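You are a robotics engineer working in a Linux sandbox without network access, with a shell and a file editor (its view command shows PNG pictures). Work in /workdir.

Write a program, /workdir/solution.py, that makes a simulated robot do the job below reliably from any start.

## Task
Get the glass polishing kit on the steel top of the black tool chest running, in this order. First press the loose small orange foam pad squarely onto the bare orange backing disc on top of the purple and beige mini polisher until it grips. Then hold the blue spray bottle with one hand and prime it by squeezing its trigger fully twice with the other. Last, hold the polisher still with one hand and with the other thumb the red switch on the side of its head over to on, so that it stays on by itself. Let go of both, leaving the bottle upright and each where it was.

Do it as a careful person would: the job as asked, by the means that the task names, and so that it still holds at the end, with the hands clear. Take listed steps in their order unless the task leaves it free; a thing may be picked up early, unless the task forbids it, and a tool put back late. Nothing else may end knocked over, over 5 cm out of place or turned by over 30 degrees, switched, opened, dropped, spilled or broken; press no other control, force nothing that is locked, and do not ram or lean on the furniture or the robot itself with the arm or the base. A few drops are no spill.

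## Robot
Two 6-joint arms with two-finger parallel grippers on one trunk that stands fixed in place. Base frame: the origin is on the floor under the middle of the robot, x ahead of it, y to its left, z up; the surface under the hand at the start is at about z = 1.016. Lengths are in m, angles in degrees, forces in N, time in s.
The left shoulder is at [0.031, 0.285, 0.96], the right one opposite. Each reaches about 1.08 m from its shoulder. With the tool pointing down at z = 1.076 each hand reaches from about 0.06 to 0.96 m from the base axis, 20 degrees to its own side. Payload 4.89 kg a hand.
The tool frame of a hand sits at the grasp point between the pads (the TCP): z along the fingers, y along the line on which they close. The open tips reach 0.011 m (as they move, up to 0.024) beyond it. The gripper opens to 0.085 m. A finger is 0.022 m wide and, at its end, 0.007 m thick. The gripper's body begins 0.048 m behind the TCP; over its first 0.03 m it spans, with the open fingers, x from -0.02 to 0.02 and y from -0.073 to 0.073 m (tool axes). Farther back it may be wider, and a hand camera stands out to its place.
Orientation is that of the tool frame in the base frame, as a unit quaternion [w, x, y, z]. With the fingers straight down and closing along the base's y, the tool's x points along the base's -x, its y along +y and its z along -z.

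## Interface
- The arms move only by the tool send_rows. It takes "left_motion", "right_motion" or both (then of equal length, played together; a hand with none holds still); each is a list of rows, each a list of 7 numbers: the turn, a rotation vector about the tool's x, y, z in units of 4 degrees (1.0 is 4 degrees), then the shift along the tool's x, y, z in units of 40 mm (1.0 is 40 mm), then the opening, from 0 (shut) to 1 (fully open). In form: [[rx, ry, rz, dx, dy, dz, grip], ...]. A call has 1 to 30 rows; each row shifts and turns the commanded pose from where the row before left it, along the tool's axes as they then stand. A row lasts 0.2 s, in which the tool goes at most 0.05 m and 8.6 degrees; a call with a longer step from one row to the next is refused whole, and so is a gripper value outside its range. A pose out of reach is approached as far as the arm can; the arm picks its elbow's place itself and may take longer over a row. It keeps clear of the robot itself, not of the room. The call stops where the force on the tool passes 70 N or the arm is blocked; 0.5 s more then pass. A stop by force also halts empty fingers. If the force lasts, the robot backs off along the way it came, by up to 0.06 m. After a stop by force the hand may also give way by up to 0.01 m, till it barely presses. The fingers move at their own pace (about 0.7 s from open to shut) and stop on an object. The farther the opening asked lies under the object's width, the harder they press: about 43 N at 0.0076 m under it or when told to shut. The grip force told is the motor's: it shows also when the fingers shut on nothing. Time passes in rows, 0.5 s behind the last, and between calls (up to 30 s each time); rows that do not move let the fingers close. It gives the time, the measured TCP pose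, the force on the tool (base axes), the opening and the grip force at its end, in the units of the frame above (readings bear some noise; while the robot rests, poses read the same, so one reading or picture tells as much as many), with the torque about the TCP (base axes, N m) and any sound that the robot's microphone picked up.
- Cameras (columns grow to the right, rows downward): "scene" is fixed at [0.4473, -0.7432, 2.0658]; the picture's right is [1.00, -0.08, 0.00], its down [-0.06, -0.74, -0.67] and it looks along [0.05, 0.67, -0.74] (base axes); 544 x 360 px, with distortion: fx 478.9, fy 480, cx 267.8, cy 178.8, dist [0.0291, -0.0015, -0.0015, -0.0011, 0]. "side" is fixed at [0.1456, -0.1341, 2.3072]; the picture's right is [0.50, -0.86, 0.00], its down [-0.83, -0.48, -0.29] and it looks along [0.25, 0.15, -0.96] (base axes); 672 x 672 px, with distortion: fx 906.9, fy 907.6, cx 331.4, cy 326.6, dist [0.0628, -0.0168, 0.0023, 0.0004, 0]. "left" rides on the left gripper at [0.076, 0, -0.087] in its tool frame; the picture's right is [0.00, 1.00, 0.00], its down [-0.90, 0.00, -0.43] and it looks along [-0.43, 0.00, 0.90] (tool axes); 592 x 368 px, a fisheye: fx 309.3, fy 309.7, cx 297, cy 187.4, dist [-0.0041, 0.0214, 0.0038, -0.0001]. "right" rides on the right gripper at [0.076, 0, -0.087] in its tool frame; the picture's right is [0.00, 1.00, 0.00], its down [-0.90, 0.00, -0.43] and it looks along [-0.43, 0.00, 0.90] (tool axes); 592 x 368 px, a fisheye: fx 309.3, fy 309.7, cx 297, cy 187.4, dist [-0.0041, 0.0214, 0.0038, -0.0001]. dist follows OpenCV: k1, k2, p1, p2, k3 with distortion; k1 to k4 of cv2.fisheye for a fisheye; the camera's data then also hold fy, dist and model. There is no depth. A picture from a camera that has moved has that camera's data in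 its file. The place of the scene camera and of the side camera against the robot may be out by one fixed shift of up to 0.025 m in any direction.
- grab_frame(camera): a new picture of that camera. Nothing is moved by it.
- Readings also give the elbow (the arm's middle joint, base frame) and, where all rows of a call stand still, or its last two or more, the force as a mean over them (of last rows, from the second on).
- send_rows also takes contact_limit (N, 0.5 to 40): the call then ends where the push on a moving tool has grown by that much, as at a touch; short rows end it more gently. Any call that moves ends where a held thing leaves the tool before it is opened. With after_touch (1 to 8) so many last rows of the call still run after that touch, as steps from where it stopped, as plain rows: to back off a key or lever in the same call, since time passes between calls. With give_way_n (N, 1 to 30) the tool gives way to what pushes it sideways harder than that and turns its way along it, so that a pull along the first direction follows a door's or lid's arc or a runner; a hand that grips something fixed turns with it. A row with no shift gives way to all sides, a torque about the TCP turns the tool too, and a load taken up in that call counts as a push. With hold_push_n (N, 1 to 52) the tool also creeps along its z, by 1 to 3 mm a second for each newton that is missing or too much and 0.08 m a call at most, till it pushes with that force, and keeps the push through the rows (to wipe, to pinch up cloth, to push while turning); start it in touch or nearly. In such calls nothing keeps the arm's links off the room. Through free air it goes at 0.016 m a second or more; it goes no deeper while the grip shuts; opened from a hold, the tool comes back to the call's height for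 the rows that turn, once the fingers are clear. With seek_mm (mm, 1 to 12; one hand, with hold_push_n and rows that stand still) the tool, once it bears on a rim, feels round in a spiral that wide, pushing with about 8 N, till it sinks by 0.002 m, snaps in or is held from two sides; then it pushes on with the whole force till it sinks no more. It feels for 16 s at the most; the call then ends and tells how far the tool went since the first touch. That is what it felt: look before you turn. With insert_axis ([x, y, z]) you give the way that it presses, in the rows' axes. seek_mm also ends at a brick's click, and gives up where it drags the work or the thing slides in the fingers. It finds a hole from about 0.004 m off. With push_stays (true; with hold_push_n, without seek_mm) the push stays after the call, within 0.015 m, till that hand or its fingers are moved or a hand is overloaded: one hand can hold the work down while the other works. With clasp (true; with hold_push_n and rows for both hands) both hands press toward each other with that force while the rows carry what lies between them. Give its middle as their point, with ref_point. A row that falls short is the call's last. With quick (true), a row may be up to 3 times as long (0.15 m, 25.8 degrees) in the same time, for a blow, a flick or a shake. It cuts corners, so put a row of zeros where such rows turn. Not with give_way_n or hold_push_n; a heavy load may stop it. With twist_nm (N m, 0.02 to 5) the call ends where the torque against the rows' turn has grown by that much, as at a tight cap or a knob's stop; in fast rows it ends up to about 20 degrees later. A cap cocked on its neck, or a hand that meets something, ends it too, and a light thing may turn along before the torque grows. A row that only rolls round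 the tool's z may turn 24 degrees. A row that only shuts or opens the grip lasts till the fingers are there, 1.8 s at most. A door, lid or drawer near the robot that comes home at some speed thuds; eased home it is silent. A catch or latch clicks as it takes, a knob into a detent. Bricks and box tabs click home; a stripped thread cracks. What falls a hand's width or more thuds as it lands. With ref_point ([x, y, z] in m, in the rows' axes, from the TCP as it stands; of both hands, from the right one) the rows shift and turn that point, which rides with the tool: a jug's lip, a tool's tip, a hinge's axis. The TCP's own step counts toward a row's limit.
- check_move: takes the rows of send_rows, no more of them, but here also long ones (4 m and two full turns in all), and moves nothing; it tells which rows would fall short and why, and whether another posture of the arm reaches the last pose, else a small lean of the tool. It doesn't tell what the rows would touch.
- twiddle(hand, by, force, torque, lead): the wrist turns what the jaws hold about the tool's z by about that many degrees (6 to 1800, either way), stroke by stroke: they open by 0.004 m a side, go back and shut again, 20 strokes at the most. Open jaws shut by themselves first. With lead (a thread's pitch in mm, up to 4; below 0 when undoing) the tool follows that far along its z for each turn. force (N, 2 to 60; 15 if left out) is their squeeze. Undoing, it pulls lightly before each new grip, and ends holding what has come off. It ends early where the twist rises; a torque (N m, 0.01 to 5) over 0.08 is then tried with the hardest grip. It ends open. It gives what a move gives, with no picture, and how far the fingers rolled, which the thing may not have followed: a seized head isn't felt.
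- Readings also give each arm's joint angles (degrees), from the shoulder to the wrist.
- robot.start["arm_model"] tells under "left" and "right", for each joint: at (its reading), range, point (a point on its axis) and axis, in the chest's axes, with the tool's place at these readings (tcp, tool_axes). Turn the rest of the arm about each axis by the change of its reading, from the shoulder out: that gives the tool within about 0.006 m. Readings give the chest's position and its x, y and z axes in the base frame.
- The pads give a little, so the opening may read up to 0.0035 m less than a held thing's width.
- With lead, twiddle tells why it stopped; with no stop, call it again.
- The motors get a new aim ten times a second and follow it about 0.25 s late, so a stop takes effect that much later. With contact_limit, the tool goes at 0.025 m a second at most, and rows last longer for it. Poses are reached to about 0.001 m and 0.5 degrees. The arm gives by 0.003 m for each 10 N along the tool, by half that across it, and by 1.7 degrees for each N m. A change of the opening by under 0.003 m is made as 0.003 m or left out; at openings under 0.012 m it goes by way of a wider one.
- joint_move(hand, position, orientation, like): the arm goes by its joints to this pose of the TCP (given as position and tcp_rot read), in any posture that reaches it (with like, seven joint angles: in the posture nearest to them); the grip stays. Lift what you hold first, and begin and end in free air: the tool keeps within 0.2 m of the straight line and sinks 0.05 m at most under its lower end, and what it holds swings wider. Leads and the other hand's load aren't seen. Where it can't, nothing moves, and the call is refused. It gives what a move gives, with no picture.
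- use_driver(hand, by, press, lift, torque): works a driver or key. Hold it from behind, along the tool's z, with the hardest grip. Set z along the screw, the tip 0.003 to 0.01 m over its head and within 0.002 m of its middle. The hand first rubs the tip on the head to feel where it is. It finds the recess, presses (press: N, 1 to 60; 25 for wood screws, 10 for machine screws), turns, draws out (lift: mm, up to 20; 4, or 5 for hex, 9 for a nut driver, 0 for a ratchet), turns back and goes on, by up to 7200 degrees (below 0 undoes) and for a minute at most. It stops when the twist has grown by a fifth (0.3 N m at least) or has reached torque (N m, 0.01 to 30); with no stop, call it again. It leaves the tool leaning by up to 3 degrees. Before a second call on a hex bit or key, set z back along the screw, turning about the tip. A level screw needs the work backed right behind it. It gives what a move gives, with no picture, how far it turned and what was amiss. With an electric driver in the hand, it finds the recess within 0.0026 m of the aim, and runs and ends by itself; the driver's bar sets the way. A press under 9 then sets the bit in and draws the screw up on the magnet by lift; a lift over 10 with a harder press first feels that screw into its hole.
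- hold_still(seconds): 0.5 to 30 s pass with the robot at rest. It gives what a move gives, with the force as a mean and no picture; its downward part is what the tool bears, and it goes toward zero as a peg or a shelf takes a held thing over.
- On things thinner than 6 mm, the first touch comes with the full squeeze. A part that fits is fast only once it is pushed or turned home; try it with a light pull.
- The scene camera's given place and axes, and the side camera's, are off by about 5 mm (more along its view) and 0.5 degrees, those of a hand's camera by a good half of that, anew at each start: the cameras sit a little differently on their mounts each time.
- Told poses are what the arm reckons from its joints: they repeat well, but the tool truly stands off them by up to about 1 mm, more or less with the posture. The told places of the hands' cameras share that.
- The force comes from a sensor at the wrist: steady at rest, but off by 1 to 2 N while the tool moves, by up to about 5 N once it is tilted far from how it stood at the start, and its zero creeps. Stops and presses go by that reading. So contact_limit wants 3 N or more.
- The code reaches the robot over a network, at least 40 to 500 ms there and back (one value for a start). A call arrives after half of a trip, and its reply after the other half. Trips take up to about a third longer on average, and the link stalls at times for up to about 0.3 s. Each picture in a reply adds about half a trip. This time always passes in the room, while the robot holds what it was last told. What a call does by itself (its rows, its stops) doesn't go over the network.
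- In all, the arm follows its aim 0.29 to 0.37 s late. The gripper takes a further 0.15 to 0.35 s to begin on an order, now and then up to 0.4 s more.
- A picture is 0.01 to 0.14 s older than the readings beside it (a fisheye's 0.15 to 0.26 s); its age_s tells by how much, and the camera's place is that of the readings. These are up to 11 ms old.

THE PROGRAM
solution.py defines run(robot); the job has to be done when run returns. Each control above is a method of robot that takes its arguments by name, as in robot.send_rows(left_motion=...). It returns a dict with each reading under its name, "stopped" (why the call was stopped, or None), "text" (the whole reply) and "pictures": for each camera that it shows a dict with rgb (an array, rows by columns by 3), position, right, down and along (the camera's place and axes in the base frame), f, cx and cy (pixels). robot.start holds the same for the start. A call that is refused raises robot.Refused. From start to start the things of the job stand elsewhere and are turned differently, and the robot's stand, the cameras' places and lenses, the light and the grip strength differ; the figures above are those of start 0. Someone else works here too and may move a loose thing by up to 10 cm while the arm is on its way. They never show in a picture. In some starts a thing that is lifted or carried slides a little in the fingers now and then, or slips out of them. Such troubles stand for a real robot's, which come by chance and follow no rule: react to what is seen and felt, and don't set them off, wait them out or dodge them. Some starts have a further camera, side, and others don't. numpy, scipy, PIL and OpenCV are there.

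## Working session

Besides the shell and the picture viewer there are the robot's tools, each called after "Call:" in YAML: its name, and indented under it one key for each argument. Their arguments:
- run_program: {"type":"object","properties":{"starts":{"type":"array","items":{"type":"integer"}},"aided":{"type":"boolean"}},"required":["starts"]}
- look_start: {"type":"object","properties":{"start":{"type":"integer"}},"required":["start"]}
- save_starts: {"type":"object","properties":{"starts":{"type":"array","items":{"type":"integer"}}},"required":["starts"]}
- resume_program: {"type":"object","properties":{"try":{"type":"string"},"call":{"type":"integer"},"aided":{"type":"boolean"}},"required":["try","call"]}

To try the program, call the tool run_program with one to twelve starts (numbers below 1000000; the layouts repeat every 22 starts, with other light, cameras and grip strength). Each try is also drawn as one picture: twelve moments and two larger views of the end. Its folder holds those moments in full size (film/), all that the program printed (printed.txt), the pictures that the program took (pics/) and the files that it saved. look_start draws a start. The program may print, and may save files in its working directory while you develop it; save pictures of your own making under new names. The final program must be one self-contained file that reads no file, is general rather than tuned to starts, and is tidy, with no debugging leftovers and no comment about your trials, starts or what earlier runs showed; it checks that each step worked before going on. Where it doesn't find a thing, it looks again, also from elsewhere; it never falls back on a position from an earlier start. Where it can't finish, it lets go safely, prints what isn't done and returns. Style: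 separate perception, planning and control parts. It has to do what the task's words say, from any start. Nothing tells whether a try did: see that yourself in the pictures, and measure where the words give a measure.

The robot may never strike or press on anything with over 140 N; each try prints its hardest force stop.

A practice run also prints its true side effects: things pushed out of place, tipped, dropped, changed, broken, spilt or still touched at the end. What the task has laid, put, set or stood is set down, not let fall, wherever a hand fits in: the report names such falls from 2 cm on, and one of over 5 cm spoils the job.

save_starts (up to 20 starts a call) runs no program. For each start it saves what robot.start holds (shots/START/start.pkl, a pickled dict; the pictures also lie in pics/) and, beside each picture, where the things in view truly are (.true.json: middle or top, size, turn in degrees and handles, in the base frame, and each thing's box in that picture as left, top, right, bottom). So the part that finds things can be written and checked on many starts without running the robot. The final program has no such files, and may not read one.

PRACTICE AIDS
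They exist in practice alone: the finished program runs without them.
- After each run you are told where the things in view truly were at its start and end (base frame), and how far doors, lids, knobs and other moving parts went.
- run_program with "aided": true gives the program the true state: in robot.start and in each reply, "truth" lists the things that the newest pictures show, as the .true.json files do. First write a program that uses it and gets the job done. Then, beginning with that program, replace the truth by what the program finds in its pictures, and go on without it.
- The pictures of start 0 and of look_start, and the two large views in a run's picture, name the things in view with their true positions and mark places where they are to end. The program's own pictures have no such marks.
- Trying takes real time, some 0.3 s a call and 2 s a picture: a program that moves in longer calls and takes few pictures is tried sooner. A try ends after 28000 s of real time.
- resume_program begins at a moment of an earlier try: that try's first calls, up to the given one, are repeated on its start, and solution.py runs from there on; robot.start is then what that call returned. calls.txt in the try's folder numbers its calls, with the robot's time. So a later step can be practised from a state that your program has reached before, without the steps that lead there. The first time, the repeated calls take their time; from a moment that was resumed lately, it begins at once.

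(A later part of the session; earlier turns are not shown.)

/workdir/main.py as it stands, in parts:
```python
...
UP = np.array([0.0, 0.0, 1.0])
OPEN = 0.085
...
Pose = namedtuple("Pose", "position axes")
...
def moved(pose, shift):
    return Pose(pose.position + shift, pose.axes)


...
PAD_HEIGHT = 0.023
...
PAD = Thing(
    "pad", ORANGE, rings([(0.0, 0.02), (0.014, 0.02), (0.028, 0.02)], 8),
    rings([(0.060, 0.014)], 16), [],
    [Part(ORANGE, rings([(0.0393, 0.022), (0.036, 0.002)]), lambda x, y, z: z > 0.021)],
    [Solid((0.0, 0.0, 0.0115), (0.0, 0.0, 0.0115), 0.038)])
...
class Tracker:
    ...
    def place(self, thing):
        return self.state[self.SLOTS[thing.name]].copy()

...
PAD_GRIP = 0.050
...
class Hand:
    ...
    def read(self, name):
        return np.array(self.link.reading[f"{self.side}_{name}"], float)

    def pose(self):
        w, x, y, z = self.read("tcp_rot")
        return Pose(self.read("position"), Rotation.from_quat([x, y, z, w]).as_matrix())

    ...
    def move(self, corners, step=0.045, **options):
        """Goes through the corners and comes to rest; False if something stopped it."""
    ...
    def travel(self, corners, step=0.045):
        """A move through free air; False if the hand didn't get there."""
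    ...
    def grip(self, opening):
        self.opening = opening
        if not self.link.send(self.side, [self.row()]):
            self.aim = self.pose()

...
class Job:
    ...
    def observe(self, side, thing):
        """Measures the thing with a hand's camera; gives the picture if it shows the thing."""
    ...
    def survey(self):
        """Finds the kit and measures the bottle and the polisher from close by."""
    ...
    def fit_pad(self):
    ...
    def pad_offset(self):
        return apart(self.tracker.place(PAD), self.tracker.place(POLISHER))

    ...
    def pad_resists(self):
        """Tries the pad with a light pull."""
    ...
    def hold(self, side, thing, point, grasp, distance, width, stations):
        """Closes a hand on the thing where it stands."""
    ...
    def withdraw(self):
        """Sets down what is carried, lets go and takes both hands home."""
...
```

```bash
cd /workdir && sed -n 1010,1500p main.py
```

```text
        if not self.move(corners, step):
            return False
        twist = np.degrees(np.linalg.norm(turn_between(self.pose().axes, self.aim.axes)))
        if self.miss() < 0.002 and twist < 1.2:
            return True
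        near, self.aim = self.miss() < 0.02, self.pose()
        return near and self.move(corners[-1:], step) and self.arrived()

    def miss(self):
        return np.linalg.norm(self.pose().position - self.aim.position)

    def arrived(self):
        """Whether the hand is at its aim; if not, the aim is taken back to where the hand is."""
        if self.miss() < 0.004:
            return True
        self.aim = self.pose()
        return False

    def feel(self, goal, force, step=0.005):
        """Moves slowly toward the goal; True if it met this much force on the way."""
        return not self.move([goal], step, contact_limit=force)

    def grip(self, opening):
        self.opening = opening
        if not self.link.send(self.side, [self.row()]):
            self.aim = self.pose()

    def grips(self, narrowest, widest, force):
        return narrowest < self.read("width") < widest and self.read("finger_force") > force


# ----------------------------------------------------------------------------------------------
# The job
# ----------------------------------------------------------------------------------------------

class Job:
    def __init__(self, robot):
        self.link = Link(robot)
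        self.hands = {side: Hand(self.link, side) for side in SIDES}
        self.left, self.right = self.hands["left"], self.hands["right"]
        self.tracker = Tracker()
        self.planner = Planner(robot.start, self.tracker)
        self.lookouts = {thing.name: itertools.cycle(LOOKOUTS) for thing in (POLISHER, BOTTLE, PAD)}
        self.carrying = False
        self.pad_aside, self.pad_spot = 0.0, None
        self.holder, self.run_up = None, None

    # Moving and looking

    def stances(self):
        return {side: Stance(hand.read("joint angles")[self.planner.arms[side].used], hand.opening)
                for side, hand in self.hands.items()}

    def go(self, side, goal, step=0.045):
        """Takes a hand to the goal by a clear way; False if there is none or it was stopped."""
        corners = self.planner.route(side, self.stances(), goal, self.carrying and side == "right")
        return corners is not None and self.hands[side].travel(corners, step)

    def attain(self, side, goal):
        """Tries twice for the goal; failing that, has the planner choose otherwise from now on."""
        if self.go(side, goal) or self.go(side, goal):
            return True
        self.planner.bar(side, goal)
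        return False

    def reach(self, side, goal):
        if not self.attain(side, goal):
            raise Unfinished(f"the {side} hand has no clear way")

    def screens(self, thing):
        """What could be taken for the thing, or hide it: the arms, and the disc for the pad."""
        balls = np.vstack([self.planner.arms[side].links(stance.joints)
                           for side, stance in self.stances().items()]) + (0, 0, 0, 0.01)
        if thing is PAD and POLISHER.name in self.tracker.standing:
            balls = np.vstack([balls, self.disc_screen()])
        return balls

    def disc_screen(self):
        disc = self.tracker.place(POLISHER)[:3] + DISC_HEIGHT * UP
        return np.array([[*disc, 0.03 + 2 * self.tracker.doubt(POLISHER)[0]]])

    def find(self, thing, views):
        place = locate(views, thing, self.screens(thing))
        if place is not None:
            self.tracker.reset(thing, place, 0.015)
        return place is not None

    def search(self, thing):
        """Looks for the thing with the fixed cameras, then with all of them from each lookout."""
        self.find(thing, [self.link.view(name) for name in self.link.cameras if name not in SIDES])
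        for lookout in itertools.islice(self.lookouts[thing.name], len(LOOKOUTS)):
            for side, hand in self.hands.items():
                if hand.opening == OPEN:
                    self.reach(side, lookout[side])
            if self.find(thing, [self.link.view(camera) for camera in self.link.cameras]):
                return
        raise Unfinished(f"the {thing.name} can't be found")

    def observe(self, side, thing):
        """Measures the thing with a hand's camera; gives the picture if it shows the thing."""
        view = self.link.view(side)
        sighting = recognise(view, thing, self.tracker.expected(view, thing), self.screens(thing))
        if sighting is None:
            return None
        self.tracker.update(view, thing, sighting)
        return view

    def close_in(self, side, thing, stations):
        """Looks at the thing from each station in turn, and starts over if it has been moved."""
        for _ in range(7):
            for station in stations:
                before = self.tracker.place(thing)
                if not self.attain(side, station()):
                    break
                if self.observe(side, thing) is None:
                    self.tracker.reset(thing, before, 0.03)
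                    self.search(thing)
                    break
                if apart(before, self.tracker.place(thing)) > 0.012:
                    break
            else:
                return
        raise Unfinished(f"the {thing.name} can't be measured")

    # The steps

    def survey(self):
        """Finds the kit and measures the bottle and the polisher from close by."""
        views = [View(camera, picture) for camera, picture in self.link.reading["pictures"].items()]
        found = {thing.name: self.find(thing, views) for thing in (POLISHER, BOTTLE, PAD)}
        for side, hand in self.hands.items():
            rise = HOME[side].position[2] - hand.aim.position[2]
            if rise > 0.01:
                hand.travel([moved(hand.aim, rise * UP)])
        for thing in (POLISHER, BOTTLE):
            if not found[thing.name]:
                self.search(thing)
        self.planner.note_cabinet()
        self.close_in("left", BOTTLE, [self.planner.over_bottle])
        self.reach("left", HOME["left"])
        if not found[PAD.name]:
            self.search(PAD)
        self.close_in("right", POLISHER, [lambda: self.planner.over_disc(80),
                                          lambda: self.planner.over_disc(0)])

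    def fit_pad(self):
        for _ in range(7):
            centred = self.take_pad() and self.set_pad() and self.pad_offset() < 0.0017
            if centred and self.press_pad():
                break
        else:
            raise Unfinished("the pad doesn't grip")
        self.tracker.take_away(PAD)
        self.tracker.standing[POLISHER.name] = POLISHER_WITH_PAD

    def pad_offset(self):
        return apart(self.tracker.place(PAD), self.tracker.place(POLISHER))

    def pad_on_top(self):
        return self.tracker.place(PAD)[2] < TOP + 0.05

    def take_pad(self):
        grasp = self.planner.pad_grasp
        if self.pad_on_top():
            self.close_in("right", PAD, [lambda: backed(grasp(), 0.075),
                                         lambda: backed(grasp(), 0.028)])
        if self.pad_spot is None:
            self.pad_spot = self.tracker.place(PAD)[:3]
        if not self.pinch_pad(grasp(), 0.025):
            self.observe("right", PAD)
        return self.carrying

    def pinch_pad(self, grasp, run_up):
        hand = self.right
        self.reach("right", backed(grasp, run_up))
        if not hand.feel(grasp, 4.0):
            hand.grip(PAD_GRIP)
            self.carrying = self.holds_pad()
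        if not self.carrying:
            hand.grip(OPEN)
            hand.travel([backed(grasp, run_up + 0.015)])
        return self.carrying

    def holds_pad(self):
        """Whether the fingers feel the pad; a reading that says no is taken again."""
        if not self.right.grips(0.046, 0.068, 4.0):
            self.right.grip(PAD_GRIP)
        return self.right.grips(0.046, 0.068, 4.0)

    def set_pad(self):
        """Sets the held pad on the disc and looks where it lies; False if it isn't there."""
        hand, closing, laid = self.right, self.right.aim.axes[:, 1], True
        self.tracker.take_away(PAD)
        try:
            self.lay_pad()
        except Slipped:
            laid = False
        self.carrying = False
        hand.grip(OPEN)
        hand.travel([self.planner.lifted(hand.aim, 0.027)])
        self.reach("right", self.planner.over_disc(0))
        disc = self.tracker.place(POLISHER)
        self.tracker.reset(PAD, disc + np.r_[DISC_HEIGHT * UP, 0.0], 0.01)
        if self.observe("right", PAD) is None:
            self.tracker.take_away(PAD)
            self.close_in("right", POLISHER, [lambda: self.planner.over_disc(0)])
            self.recover_pad()
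            return False
        if laid:
            self.pad_aside += np.clip((self.tracker.place(PAD) - disc)[:3] @ closing, -0.002, 0.002)
        return True

    def lay_pad(self):
        """Carries the pad over the disc and lowers it until it bears."""
        hand, foot = self.right, self.tracker.place(PAD)[:3]
        hang = foot - hand.aim.position + self.pad_aside * hand.aim.axes[:, 1]
        self.carry(self.planner.lifted(hand.aim, TOP + CARRY_HEIGHT - foot[2]))
        for attempt in range(3):
            if attempt or self.pad_on_top():
                hang = self.sight_disc(hang)
            self.carry(self.planner.pad_over_disc(hand.aim.axes, hang, 0.0))
            lag = (hand.aim.position - hand.pose().position) * (1, 1, 0)
            bears = hand.feel(moved(hand.aim, lag - 0.022 * UP), 3.0, 0.0015)
            if not self.holds_pad():
                raise Slipped
            if bears:
                return
            self.carry(moved(hand.aim, 0.022 * UP))
        raise Unfinished("the pad doesn't meet the disc")

    def sight_disc(self, hang):
        """Measures the disc and the held pad in one picture; gives the pad's foot from the TCP."""
        hand, axes = self.right, self.right.aim.axes
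        for _ in range(4):
            before = self.tracker.place(POLISHER)
            self.carry(self.planner.pad_over_disc(axes, hang, 0.11))
            view = self.observe("right", POLISHER)
            if view is None:
                self.search(POLISHER)
            elif apart(before, self.tracker.place(POLISHER)) < 0.012:
                place = np.r_[hand.pose().position + hang, heading_of(axes)]
                shift = held_pad_shift(view, self.tracker.apparent(view, place))
                self.pad_aside += shift @ axes[:, 1]
                return hang + shift
        raise Unfinished("the disc can't be measured")

    def carry(self, goal):
        for _ in range(3):
            arrived = self.go("right", goal, 0.025)
            if not self.holds_pad():
                raise Slipped
            if arrived:
                return
        raise Unfinished("the pad has no clear way")

    def recover_pad(self):
        """Finds the fallen pad and, if it has tumbled, turns it until it lies on its felt."""
        for lookout in 3 * LOOKOUTS:
            self.reach("right", lookout["right"])
            lie = self.study_lie()
            if lie is not None and lie.felt[2] < 0:
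                return
            if lie is not None:
                self.turn_pad(lie)
        raise Unfinished("the fallen pad can't be found lying on its felt")

    def study_lie(self):
        """How the fallen pad lies, seen by all cameras and then from close by; None if unclear."""
        views, rough = [self.link.view(camera) for camera in self.link.cameras], None
        for _ in range(5):
            lie = fallen_pad(views, self.disc_screen())
            if lie is None:
                break
            self.tracker.reset(PAD if lie.felt[2] else STANDING_PAD,
                               np.r_[lie.middle[:2], TOP, bearing(lie.felt)], 0.006)
            if rough and lie.felt @ rough.felt > 0.95 and apart(lie.middle, rough.middle) < 0.015:
                return lie
            if self.attain("right", backed(self.planner.fallen_pad_grasp(lie), 0.075)):
                views.append(self.tracker.corrected(self.link.view("right")))
                rough = lie
        return None

    def turn_pad(self, lie):
        """Takes the tumbled pad to where it first lay and tips it toward its felt."""
        hand, grasp = self.right, self.planner.fallen_pad_grasp(lie)
        if not self.pinch_pad(grasp, 0.055):
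            return
        self.tracker.take_away(PAD)
        tipped = self.planner.pad_tipping(grasp.axes.T @ lie.felt, self.pad_spot)
        with contextlib.suppress(Slipped):
            self.carry(self.planner.lifted(grasp, 0.06))
            self.carry(moved(tipped, 0.04 * UP))
            hand.feel(moved(tipped, -0.01 * UP), 3.0)
        self.carrying = False
        hand.grip(OPEN)
        hand.travel([backed(hand.aim, 0.07)])

    def press_pad(self):
        """Presses on the pad's middle with shut fingers; True if it snaps on."""
        hand, snaps = self.right, self.link.count("snap")
        middle = self.tracker.place(PAD)[:3] + PAD_HEIGHT * UP
        over = backed(Pose(middle + 0.008 * UP, hand.aim.axes), 0.024)
        hand.travel([over])
        hand.grip(0.0)
        for force in (22.0, 34.0):
            hand.feel(moved(over, -0.032 * UP), force, 0.00125)
            hand.travel([over])
            if self.link.count("snap") > snaps:
                break
        hand.grip(OPEN)
        grips = self.link.count("snap") > snaps or self.pad_resists()
        if self.observe("right", PAD) is None or (grips and self.pad_offset() > 0.006):
            raise Unfinished("the pad doesn't sit squarely")
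        return grips

    def pad_resists(self):
        """Tries the pad with a light pull."""
        hand, over = self.right, self.right.aim
        low = Pose(self.tracker.place(PAD)[:3] + (PAD_HEIGHT + 0.001) * UP, over.axes)
        hand.travel([low])
        idle = hand.read("force")[2]
        hand.grip(PAD_GRIP)
        for lift in (0.002, 0.003, 0.004, 0.005):
            hand.move([moved(low, lift * UP)])
            resists = hand.read("force")[2] < idle - 3.0
            if resists:
                break
        hand.move([low])
        hand.grip(OPEN)
        hand.travel([over])
        return resists

    def hold(self, side, thing, point, grasp, distance, width, stations):
        """Closes a hand on the thing where it stands."""
        hand = self.hands[side]
        for _ in range(4):
            self.close_in(side, thing, stations + [lambda: backed(grasp(), distance)])
            goal = grasp()
            if not self.attain(side, backed(goal, distance - 0.005)):
                continue
            self.holder, self.run_up = hand, backed(goal, distance)
            touched = hand.feel(goal, 5.0)
            if not hand.arrived():
                self.planner.bar(side, goal)
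            elif not touched:
                hand.grip(width - 0.010)
                if hand.grips(width - 0.006, width + 0.005, 12.0):
                    self.tracker.centre_in(thing, goal, point)
                    return
            self.release()
        raise Unfinished(f"the {thing.name} can't be held")

    def release(self):
        """Opens the holding hand and takes it back the way it came."""
        hand, self.holder = self.holder, None
        hand.grip(OPEN)
        hand.travel([self.run_up], 0.02)

    def aim_at(self, side, thing, touch, distance, rise):
        """Measures the held thing from in front of where it is touched; gives the touch's pose."""
        for _ in range(4):
            before = touch()
            if not self.attain(side, moved(backed(before, distance), rise * UP)):
                continue
            if self.observe(side, thing) is None:
                distance += 0.02
            elif stride(before, touch()) < 0.012:
                break
        return touch()

    def prime_bottle(self):
        self.reach("right", HOME["right"])
        self.hold("left", BOTTLE, BOTTLE_WAIST, self.planner.bottle_grasp, 0.08, 0.070,
                  [self.planner.over_bottle])
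        strokes = 0
        for _ in range(4):
            touch = self.aim_at("right", BOTTLE, lambda: self.planner.trigger_touch(self.stances()),
                                0.075, 0.025)
            ahead = level(self.tracker.place(BOTTLE)[3])
            ready = moved(touch, 0.018 * ahead)
            if not self.attain("right", moved(ready, 0.015 * ahead)):
                continue
            self.right.grip(0.0)
            self.right.travel([ready])
            while strokes < 2 and self.squeeze_trigger(ready, ahead):
                strokes += 1
            self.right.travel([moved(ready, 0.03 * ahead)])
            self.right.grip(OPEN)
            if strokes == 2:
                break
        else:
            raise Unfinished(f"the trigger was squeezed fully {strokes} times")
        self.reach("right", HOME["right"])
        self.release()
        held_at = self.tracker.place(BOTTLE)
        seen = self.observe("left", BOTTLE) is not None
        if not seen or apart(held_at, self.tracker.place(BOTTLE)) > 0.006:
            self.close_in("left", BOTTLE, [self.planner.over_bottle])
        self.reach("left", HOME["left"])

    def squeeze_trigger(self, ready, ahead):
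        """One stroke, on past the pump's click until the trigger meets its stop, and back."""
        hand, clicks = self.right, self.link.count("click")
        idle, full = hand.read("force"), False
        for depth in np.arange(0.034, 0.047, 0.0025):
            full = (hand.feel(moved(ready, -depth * ahead), 26.0, 0.004)
                    or (hand.read("force") - idle) @ ahead > 15.0)
            if full:
                break
        hand.travel([ready], 0.01)
        return full and self.link.count("click") > clicks and self.left.grips(0.06, 0.078, 10.0)

    def switch_on(self):
        side, clicks = self.planner.polisher_holder(), self.link.count("click")
        thumb = self.hands[other(side)]
        self.hold(side, POLISHER_WITH_PAD, HANDLE, lambda: self.planner.polisher_grasp(side).pose,
                  0.115, 0.062, [])
        for aside in (0.0, -0.003, 0.003, 0.0):
            touch = self.aim_at(thumb.side, POLISHER_SIDE,
                                lambda: self.planner.switch_touch(thumb.side, self.stances()).pose,
                                0.04, 0.0)
            self.thumb_switch(thumb, moved(touch, aside * level(self.tracker.place(POLISHER)[3])))
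            if self.link.count("click") > clicks and self.running(thumb.side):
                break
        else:
            raise Unfinished("the polisher doesn't start")
        self.release()
        if not self.running(thumb.side):
            raise Unfinished("the polisher doesn't stay on")

    def thumb_switch(self, hand, touch):
        """Presses the rocker in small steps until it clicks over, and comes back to look."""
        lookout, clicks = hand.aim, self.link.count("click")
        outward = level(self.tracker.place(POLISHER)[3] + 90)
        hand.grip(0.0)
        if self.attain(hand.side, moved(touch, 0.010 * outward)):
            for depth in np.arange(0.0, 0.010, 0.0015):
                met = hand.feel(moved(touch, -depth * outward), 10.0, 0.002)
                if met or self.link.count("click") > clicks:
                    break
            hand.travel([moved(touch, 0.012 * outward)], 0.01)
        self.reach(hand.side, lookout)
        hand.grip(OPEN)

    def running(self, side):
        view = self.link.view(side)
        return lamp_lit(view, self.tracker.expected(view, POLISHER))

    def withdraw(self):
        """Sets down what is carried, lets go and takes both hands home."""
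        if self.carrying:
            hand, self.carrying = self.right, False
            hand.feel(moved(hand.aim, (TOP + 0.015 - hand.aim.position[2]) * UP), 3.0)
            hand.grip(OPEN)
            hand.travel([backed(hand.aim, 0.04)])
        if self.holder:
            self.release()
        away = sorted(SIDES, key=lambda side: self.hands[side].aim.position[2])
        for _ in range(2):
            away = [side for side in away if not self.go(side, HOME[side])]
        for side in away:
            print(f"The {side} hand has no clear way home.")


def run(robot):
    job = Job(robot)
    steps = [("finding the kit", job.survey), ("fitting the pad", job.fit_pad),
             ("priming the bottle", job.prime_bottle), ("switching the polisher on", job.switch_on)]
    try:
        while steps:
            steps[0][1]()
            print("Done:", steps.pop(0)[0])
    except (Unfinished, robot.Refused) as reason:
        print(f"Stopped because {reason}. Not done:", ", ".join(name for name, _ in steps))
    try:
        job.withdraw()
    except robot.Refused as reason:
        print(f"The hands aren't back home: {reason}")
```

```bash
cd /workdir && python3 - <<'EOF'
s = open('main.py').read()
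old = s[s.index('    def pad_resists(self):'):s.index('    def hold(self, side, thing, point')]
new = '''    def pad_resists(self):
        """Tries the pad with a light pull, from where the closing fingers have pushed the hand."""
        hand, over = self.right, self.right.aim
        hand.travel([Pose(self.tracker.place(PAD)[:3] + (PAD_HEIGHT + 0.001) * UP, over.axes)])
        idle = hand.read("force")[2]
        hand.grip(PAD_GRIP)
        slack = moved(hand.aim, (hand.pose().position - hand.aim.position)[2] * UP)
        for lift in (0.001, 0.002, 0.003, 0.004):
            hand.move([moved(slack, lift * UP)])
            resists = hand.read("force")[2] < idle - 3.0
            if resists:
                break
        hand.move([slack])
        hand.grip(OPEN)
        hand.travel([over])
        return resists

'''
s = s.replace(old, new)
open('main.py','w').write(s)
EOF
cat dev_suffix.py; cat build.sh
cat > probe_pull.py <<'EOF'


# ---- development: try the pull check before and after the press ----
_press = Job.press_pad
def press_pad(self):
    a = self.pad_resists(); self.observe("right", PAD); print("resists before", a, "offset %.1f" % (1e3 * self.pad_offset()))
    r = _press(self); b = self.pad_resists(); self.observe("right", PAD)
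    print("press", r, "resists after", b, "offset %.1f" % (1e3 * self.pad_offset()), self.link.sounds[-2:]); return r
Job.press_pad = press_pad
def run(robot):
    job = Job(robot)
    try:
        job.survey(); job.fit_pad(); print("fitted")
    except Unfinished as e:
        print("stopped", e)
    job.withdraw()
EOF
cat main.py dev_suffix.py probe_pull.py > solution.py; python3 -c "import ast;ast.parse(open('solution.py').read())"
```

```text
# ---- development logging ----
np.set_printoptions(precision=4, suppress=True, linewidth=220)
import sys as _sys, time as _time
def _who():
    f = _sys._getframe(2); names = []
    while f is not None:
        if isinstance(f.f_locals.get("self"), Job): names.append(f.f_code.co_name)
        f = f.f_back
    return ">".join(names[::-1])
_state = {"n": 0, "pic": 0}
def _log(*a):
    with open("log.txt", "a") as f: print(*a, file=f)
_send = Link.send
def send(self, side, rows, **options):
    ok = _send(self, side, rows, **options); r = self.reading; _state["n"] += 1
    _log("#%d t%.1f %s %s n%d %s p%s f%s w%.4f g%.1f %s %s" % (_state["n"], r["time_s"], _who(), side, len(rows), options or "", np.array(r[side + "_position"]),
          np.round(r[side + "_force"], 1), r[side + "_width"], r[side + "_finger_force"], (r["stopped"] or "").replace("the force on the tool changed by as much as was asked; the commanded pose now lies on the row's line, as far along as the tool got", "TOUCH"), re.findall(r"heard: (.*)", r.get("text") or "") or ""))
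    return ok
Link.send = send
_view = Link.view
def view(self, camera):
    _state["n"] += 1; _state["pic"] += 1
    return _view(self, camera)
Link.view = view
_update = Tracker.update
def update(self, view, thing, sighting):
    _update(self, view, thing, sighting)
    _log("   SEE #%d %s %s/%d seen%s shown%s -> %s sd%s cam%s" % (_state["n"], view.camera, thing.name, len(thing.parts), sighting.place, np.round(sighting.shown, 2), self.place(thing),
          np.round(self.doubt(thing) * (1e3, 1e3, 1e3, 1), 1), np.round(1e3 * self.state[self.SLOTS[view.camera]], 1)))
Tracker.update = update
_recognise = recognise
def recognise(view, thing, expected, screens):
    s = _recognise(view, thing, expected, screens)
    if s is None: _log("   MISS #%d %s %s expected %s" % (_state["n"], view.camera, thing.name, expected))
    return s
_locate = locate
def locate(views, thing, screens):
    p = _locate(views, thing, screens); _log("   LOCATE", thing.name, p); return p
_lamp = lamp_lit
def lamp_lit(view, place):
    r = _lamp(view, place); _log("   LAMP", r, place); return r
_shift = held_pad_shift
def held_pad_shift(view, expected):
    r = _shift(view, expected); _log("   INHAND", np.round(r * 1e3, 1)); return r
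#!/bin/bash
cd /workdir; cat main.py dev_suffix.py > solution.py; python3 -c "import solution"
```

Call:
run_program:
  starts: [1,3,4,6]
  aided: true

```text
start 1: the program ran to its end; ended at 109 s after 55 calls; force stops 0; side effects: none; picture: runs/025_start1/film.png
truly, at the start (base frame, m): mini polisher backing plate middle [0.7, -0.07, 1.108], turned to 0.0 degrees (shut 0.0, open 360.0); glass cleaner spray bottle middle [0.735, 0.361, 1.128], turned 92.0 degrees; spray trigger middle [0.737, 0.326, 1.192], turned to -0.0 degrees (shut 0.0, open 18.0); mini polisher middle [0.7, 0.031, 1.058], turned -90.0 degrees; mini polisher switch middle [0.659, -0.07, 1.046], turned to -7.0 degrees (shut -7.0, open 7.0); pack charge button middle [0.688, 0.151, 1.12], slid to -0.0 (shut 0.0, open 0.003); battery pack two middle [0.7, 0.121, 1.088], turned -90.0 degrees; mini polisher speed dial middle [0.7, 0.191, 1.038], turned to 0.0 degrees (shut 0.0, open 135.0); chest key middle [0.57, -0.258, 1.02], turned -90.0 degrees; chest lock knob middle [0.479, -0.035, 0.947], turned to 0.0 degrees (shut 0.0, open 90.0)
truly, at the end (base frame, m): mini polisher backing plate middle [0.701, -0.07, 1.108], turned to 0.2 degrees (shut 0.0, open 360.0); glass cleaner spray bottle middle [0.735, 0.361, 1.128], turned 92.0 degrees; spray trigger middle [0.737, 0.326, 1.192], turned to -0.0 degrees (shut 0.0, open 18.0); mini polisher middle [0.7, 0.03, 1.058], turned -90.0 degrees; mini polisher switch middle [0.66, -0.07, 1.046], turned to -7.0 degrees (shut -7.0, open 7.0); chest key middle [0.57, -0.258, 1.02], turned -90.0 degrees; pack charge button middle [0.688, 0.151, 1.12], slid to -0.0 (shut 0.0, open 0.003); small cutting pad middle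 [0.701, -0.07, 1.125], turned -90.0 degrees
truly, parts that move: mini polisher backing plate turns from 0 (shut) to 360 (open) degrees: 0 at the start, 0 to 0.2 on the way, 0.2 at the end; spray trigger turns from 0 (shut) to 18 (open) degrees: -0 at the start, -0 to -0 on the way, -0 at the end; mini polisher switch turns from -7 (shut) to 7 (open) degrees: -7 at the start, -7 to -7 on the way, -7 at the end; pack charge button slides from 0 (shut) to 3 (open) mm: -0 at the start, -0 to -0 on the way, -0 at the end; mini polisher speed dial turns from 0 (shut) to 135 (open) degrees: 0 at the start, 0 to 0 on the way, 0 at the end; chest lock knob turns from 0 (shut) to 90 (open) degrees: 0 at the start, 0 to 0 on the way, 0 at the end; tablet power key slides from 0 (shut) to 3 (open) mm: -0 at the start, -0 to -0 on the way, -0 at the end; wide top chest drawer slides from 0 (shut) to 464 (open) mm: 0 at the start, 0 to 0 on the way, 0 at the end
resists before False offset 0.5
press True resists after True offset 0.5 ['snap']
fitted

start 3: the program ran to its end; ended at 87 s after 53 calls; force stops 0; side effects: none; picture: runs/025_start3/film.png
truly, at the start (base frame, m): mini polisher backing plate middle [0.65, -0.12, 1.108], turned to 0.0 degrees (shut 0.0, open 360.0); glass cleaner spray bottle middle [0.505, 0.156, 1.128], turned 50.0 degrees; spray trigger middle [0.483, 0.13, 1.192], turned to -0.0 degrees (shut 0.0, open 18.0); mini polisher middle [0.65, -0.019, 1.058], turned -90.0 degrees; mini polisher switch middle [0.609, -0.12, 1.046], turned to -7.0 degrees (shut -7.0, open 7.0); chest key middle [0.52, -0.308, 1.02], turned -90.0 degrees; pack charge button middle [0.638, 0.101, 1.12], slid to -0.0 (shut 0.0, open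 0.003); battery pack two middle [0.65, 0.071, 1.088], turned -90.0 degrees; chest lock knob middle [0.429, -0.085, 0.947], turned to 0.0 degrees (shut 0.0, open 90.0); mini polisher speed dial middle [0.65, 0.141, 1.038], turned to 0.0 degrees (shut 0.0, open 135.0)
truly, at the end (base frame, m): mini polisher backing plate middle [0.65, -0.119, 1.108], turned to 0.3 degrees (shut 0.0, open 360.0); glass cleaner spray bottle middle [0.505, 0.156, 1.128], turned 50.0 degrees; spray trigger middle [0.483, 0.13, 1.192], turned to -0.0 degrees (shut 0.0, open 18.0); mini polisher middle [0.65, -0.019, 1.058], turned -90.0 degrees; mini polisher switch middle [0.609, -0.119, 1.046], turned to -7.0 degrees (shut -7.0, open 7.0); chest key middle [0.52, -0.308, 1.02], turned -90.0 degrees; small cutting pad middle [0.65, -0.119, 1.125], turned -90.0 degrees; chest lock knob middle [0.429, -0.085, 0.947], turned to 0.0 degrees (shut 0.0, open 90.0); pack charge button middle [0.638, 0.102, 1.12], slid to -0.0 (shut 0.0, open 0.003); mini polisher speed dial middle [0.65, 0.142, 1.038], turned to 0.0 degrees (shut 0.0, open 135.0)
truly, parts that move: mini polisher backing plate turns from 0 (shut) to 360 (open) degrees: 0 at the start, 0 to 0.3 on the way, 0.3 at the end; spray trigger turns from 0 (shut) to 18 (open) degrees: -0 at the start, -0 to -0 on the way, -0 at the end; mini polisher switch turns from -7 (shut) to 7 (open) degrees: -7 at the start, -7 to -7 on the way, -7 at the end; pack charge button slides from 0 (shut) to 3 (open) mm: -0 at the start, -0 to -0 on the way, -0 at the end; chest lock knob turns from 0 (shut) to 90 (open) degrees: 0 at the start, 0 to 0 on the way, 0 at the end; mini polisher speed dial turns from 0 (shut) to 135 (open) degrees: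 0 at the start, 0 to 0 on the way, 0 at the end; tablet power key slides from 0 (shut) to 3 (open) mm: -0 at the start, -0 to -0 on the way, -0 at the end; wide top chest drawer slides from 0 (shut) to 464 (open) mm: 0 at the start, 0 to 0 on the way, 0 at the end
resists before False offset 0.6
press True resists after True offset 0.7 ['snap']
fitted

start 4: the program ran to its end; ended at 83 s after 51 calls; force stops 0; side effects: none; picture: runs/025_start4/film.png
truly, at the start (base frame, m): mini polisher backing plate middle [0.6, -0.07, 1.108], turned to 0.0 degrees (shut 0.0, open 360.0); glass cleaner spray bottle middle [0.432, 0.165, 1.128], turned 107.0 degrees; spray trigger middle [0.442, 0.132, 1.192], turned to -0.0 degrees (shut 0.0, open 18.0); mini polisher middle [0.6, 0.031, 1.058], turned -90.0 degrees; mini polisher switch middle [0.559, -0.07, 1.046], turned to -7.0 degrees (shut -7.0, open 7.0); pack charge button middle [0.588, 0.151, 1.12], slid to -0.0 (shut 0.0, open 0.003); battery pack two middle [0.6, 0.121, 1.088], turned -90.0 degrees; mini polisher speed dial middle [0.6, 0.191, 1.038], turned to 0.0 degrees (shut 0.0, open 135.0); chest key middle [0.47, -0.258, 1.02], turned -90.0 degrees; chest lock knob middle [0.379, -0.035, 0.947], turned to 0.0 degrees (shut 0.0, open 90.0)
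truly, at the end (base frame, m): mini polisher backing plate middle [0.6, -0.069, 1.108], turned to 0.3 degrees (shut 0.0, open 360.0); glass cleaner spray bottle middle [0.432, 0.165, 1.128], turned 107.0 degrees; spray trigger middle [0.442, 0.132, 1.192], turned to -0.0 degrees (shut 0.0, open 18.0); mini polisher middle [0.6, 0.032, 1.058], turned -90.0 degrees; mini polisher switch middle [0.559, -0.069, 1.046], turned to -7.0 degrees (shut -7.0, open 7.0); chest key middle [0.47, -0.258, 1.02], turned -90.0 degrees; pack charge button middle [0.588, 0.152, 1.12], slid to -0.0 (shut 0.0, open 0.003); small cutting pad middle [0.6, -0.069, 1.125], turned -89.0 degrees; battery pack two middle [0.6, 0.122, 1.088], turned -90.0 degrees; mini polisher speed dial middle [0.6, 0.192, 1.038], turned to 0.0 degrees (shut 0.0, open 135.0); chest lock knob middle [0.379, -0.035, 0.947], turned to 0.0 degrees (shut 0.0, open 90.0)
truly, parts that move: mini polisher backing plate turns from 0 (shut) to 360 (open) degrees: 0 at the start, 0 to 0.5 on the way, 0.3 at the end; spray trigger turns from 0 (shut) to 18 (open) degrees: -0 at the start, -0 to -0 on the way, -0 at the end; mini polisher switch turns from -7 (shut) to 7 (open) degrees: -7 at the start, -7 to -7 on the way, -7 at the end; pack charge button slides from 0 (shut) to 3 (open) mm: -0 at the start, -0 to -0 on the way, -0 at the end; mini polisher speed dial turns from 0 (shut) to 135 (open) degrees: 0 at the start, 0 to 0 on the way, 0 at the end; chest lock knob turns from 0 (shut) to 90 (open) degrees: 0 at the start, 0 to 0 on the way, 0 at the end; tablet power key slides from 0 (shut) to 3 (open) mm: -0 at the start, -0 to -0 on the way, -0 at the end; wide top chest drawer slides from 0 (shut) to 464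 (open) mm: 0 at the start, 0 to 0 on the way, 0 at the end
resists before False offset 0.6
press True resists after True offset 0.8 ['snap']
fitted

start 6: the program ran to its end; ended at 89 s after 53 calls; force stops 0; side effects: none; picture: runs/025_start6/film.png
truly, at the start (base frame, m): mini polisher backing plate middle [0.7, -0.02, 1.108], turned to 0.0 degrees (shut 0.0, open 360.0); glass cleaner spray bottle middle [0.593, 0.212, 1.128], turned 65.0 degrees; spray trigger middle [0.578, 0.181, 1.192], turned to -0.0 degrees (shut 0.0, open 18.0); mini polisher middle [0.7, 0.081, 1.058], turned -90.0 degrees; mini polisher switch middle [0.659, -0.02, 1.046], turned to -7.0 degrees (shut -7.0, open 7.0); chest key middle [0.57, -0.208, 1.02], turned -90.0 degrees; pack charge button middle [0.688, 0.201, 1.12], slid to -0.0 (shut 0.0, open 0.003); chest lock knob middle [0.479, 0.015, 0.947], turned to 0.0 degrees (shut 0.0, open 90.0); battery pack two middle [0.7, 0.171, 1.088], turned -90.0 degrees; mini polisher speed dial middle [0.7, 0.241, 1.038], turned to 0.0 degrees (shut 0.0, open 135.0)
truly, at the end (base frame, m): mini polisher backing plate middle [0.701, -0.021, 1.108], turned to 0.1 degrees (shut 0.0, open 360.0); glass cleaner spray bottle middle [0.593, 0.212, 1.128], turned 65.0 degrees; spray trigger middle [0.578, 0.181, 1.192], turned to -0.0 degrees (shut 0.0, open 18.0); mini polisher middle [0.701, 0.08, 1.058], turned -90.0 degrees; mini polisher switch middle [0.66, -0.021, 1.046], turned to -7.0 degrees (shut -7.0, open 7.0); chest key middle [0.57, -0.208, 1.02], turned -90.0 degrees; pack charge button middle [0.688, 0.2, 1.12], slid to -0.0 (shut 0.0, open 0.003); battery pack two middle [0.7, 0.17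, 1.088], turned -90.0 degrees
truly, parts that move: mini polisher backing plate turns from 0 (shut) to 360 (open) degrees: 0 at the start, 0 to 0.1 on the way, 0.1 at the end; spray trigger turns from 0 (shut) to 18 (open) degrees: -0 at the start, -0 to -0 on the way, -0 at the end; mini polisher switch turns from -7 (shut) to 7 (open) degrees: -7 at the start, -7 to -7 on the way, -7 at the end; pack charge button slides from 0 (shut) to 3 (open) mm: -0 at the start, -0 to -0 on the way, -0 at the end; chest lock knob turns from 0 (shut) to 90 (open) degrees: 0 at the start, 0 to 0 on the way, 0 at the end; mini polisher speed dial turns from 0 (shut) to 135 (open) degrees: 0 at the start, 0 to 0 on the way, 0 at the end; tablet power key slides from 0 (shut) to 3 (open) mm: -0 at the start, -0 to -0 on the way, -0 at the end; wide top chest drawer slides from 0 (shut) to 464 (open) mm: 0 at the start, 0 to 0 on the way, 0 at the end
resists before False offset 0.7
press True resists after True offset 0.7 ['snap']
fitted
```

```bash
cd /workdir && cp main.py main_v8.py && cp main.py solution.py && python3 -c "import solution" && awk 'length>100' solution.py | wc -l && wc -l solution.py && grep -nE "truth|open\(|_log|np\.save|imwrite|pickle|time\.sleep" solution.py; python3 -m pyflakes solution.py 2>&1 | head; cat plan_all.sh; timeout 550 ./plan_all.sh 2>&1 | tail -30; cmp main.py solution.py && echo same
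```

```text
0
1487 solution.py
python3.13: No module named pyflakes
#!/bin/bash
cd /workdir; python t_plan.py $(seq 0 2 21) > /tmp/plan0.txt 2>&1 & python t_plan.py $(seq 1 2 21) > /tmp/plan1.txt 2>&1; wait; cat /tmp/plan0.txt /tmp/plan1.txt
14 ok sim 124 cpu 4 bottle [ -0.093   0.207   0.    280.   ]
     l-bot az  10 dip 30 cam-0 bott 6 bott 17 | r-bot az 100 dip 36 cam-1 poli 17 | l-pol az   0 dip 48 cam+0 top 18 arm 15 | r-pol az -32 dip 81 cam+1 poli 8 poli 19 poli 8 bott 17 bott 17
16 ok sim 119 cpu 4 bottle [ -0.128   0.306   0.    235.   ]
     l-bot az -50 dip 30 cam+0 bott 6 bott 17 | r-bot az  55 dip 30 cam-0  | l-pol az   8 dip 55 cam-0  | r-pol az -90 dip 85 cam+1 poli 10 poli 19 poli 7
18 ok sim 123 cpu 4 bottle [ -0.05   0.36   0.   279.  ]
     l-bot az   9 dip 30 cam-0 bott 6 bott 17 | r-bot az  99 dip 30 cam-0  | l-pol az   0 dip 48 cam+0 top 18 arm 15 | r-pol az -32 dip 81 cam+1 poli 8 poli 19 poli 8
20 ok sim 122 cpu 4 bottle [ -0.131   0.264   0.    228.   ]
     l-bot az -42 dip 30 cam+0 bott 6 bott 17 | r-bot az  48 dip 30 cam-0  | l-pol az   8 dip 48 cam-0 top 18 arm 17 | r-pol az -90 dip 85 cam+1 poli 10 poli 19 poli 7
1 ok sim 123 cpu 3 bottle [  0.035   0.438   0.    272.   ]
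     l-bot az   2 dip 30 cam-0 bott 6 bott 17 | r-bot az  82 dip 30 cam-0 poli 16 | r-pol az  15 dip 55 cam-0  | l-pol az -90 dip 80 cam-1 poli 11 poli 11
3 ok sim 120 cpu 5 bottle [ -0.14    0.282   0.    230.   ]
     l-bot az -40 dip 30 cam+0 bott 6 bott 17 | r-bot az  50 dip 30 cam-0  | l-pol az   0 dip 48 cam+0 top 18 bott 13 arm 13 | r-pol az -90 dip 80 cam-1 poli 11 poli 11
5 ok sim 120 cpu 4 bottle [ -0.126   0.277   0.    227.   ]
     l-bot az -43 dip 30 cam+0 mast 16 bott 6 bott 17 | r-bot az  47 dip 30 cam-0  | l-pol az   8 dip 48 cam-0 top 18 arm 19 | r-pol az -90 dip 80 cam-1 poli 11 poli 11
7 ok sim 121 cpu 4 bottle [ -0.061   0.391   0.    269.   ]
     l-bot az  -1 dip 30 cam+0 bott 6 bott 17 | r-bot az  89 dip 30 cam-0  | l-pol az   0 dip 48 cam+0 top 18 arm 13 | r-pol az -90 dip 80 cam-1 poli 11 poli 11
9 ok sim 120 cpu 3 bottle [ -0.039   0.432   0.    269.   ]
     l-bot az  -1 dip 30 cam+0 bott 6 bott 17 | r-bot az  89 dip 30 cam-0 poli 15 | r-pol az  15 dip 55 cam-0  | l-pol az -90 dip 80 cam-1 poli 11 poli 11
11 ok sim 120 cpu 3 bottle [ -0.171   0.305   0.    273.   ]
     l-bot az   3 dip 30 cam-0 bott 6 bott 17 | r-bot az  93 dip 30 cam-0  | l-pol az   8 dip 48 cam-0 top 18 arm 19 | r-pol az -90 dip 80 cam-1 poli 11 poli 11
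13 ok sim 125 cpu 5 bottle [ -0.101   0.205   0.    282.   ]
     l-bot az  12 dip 30 cam-0 bott 6 bott 17 | r-bot az 102 dip 36 cam-1 poli 16 | l-pol az   0 dip 48 cam+0 top 18 arm 15 | r-pol az -32 dip 81 cam+1 poli 8 poli 19 poli 8
15 ok sim 122 cpu 5 bottle [ -0.114   0.348   0.    252.   ]
     l-bot az -18 dip 30 cam+0 bott 6 bott 17 | r-bot az  72 dip 30 cam-0  | l-pol az -15 dip 48 cam+0 top 18 | r-pol az -52 dip 77 cam-1 poli 10 poli 8
17 ok sim 120 cpu 4 bottle [ -0.061   0.346   0.    258.   ]
     l-bot az -12 dip 30 cam+0 bott 6 bott 17 | r-bot az  78 dip 30 cam-0  | l-pol az   0 dip 55 cam+0 arm 19 | r-pol az -90 dip 85 cam+1 poli 10 poli 19 poli 7
19 ok sim 122 cpu 5 bottle [ -0.134   0.338   0.    262.   ]
     l-bot az  -8 dip 30 cam+0 bott 6 bott 17 | r-bot az  82 dip 30 cam-0  | l-pol az   0 dip 55 cam+0 arm 19 | r-pol az -90 dip 85 cam+1 poli 10 poli 19 poli 7
21 ok sim 120 cpu 2 bottle [  0.028   0.401   0.    284.   ]
     l-bot az  14 dip 30 cam-0 bott 6 bott 17 | r-bot az 104 dip 30 cam-0  | r-pol az  15 dip 55 cam-0  | l-pol az -90 dip 80 cam-1 poli 11 poli 11
same
```

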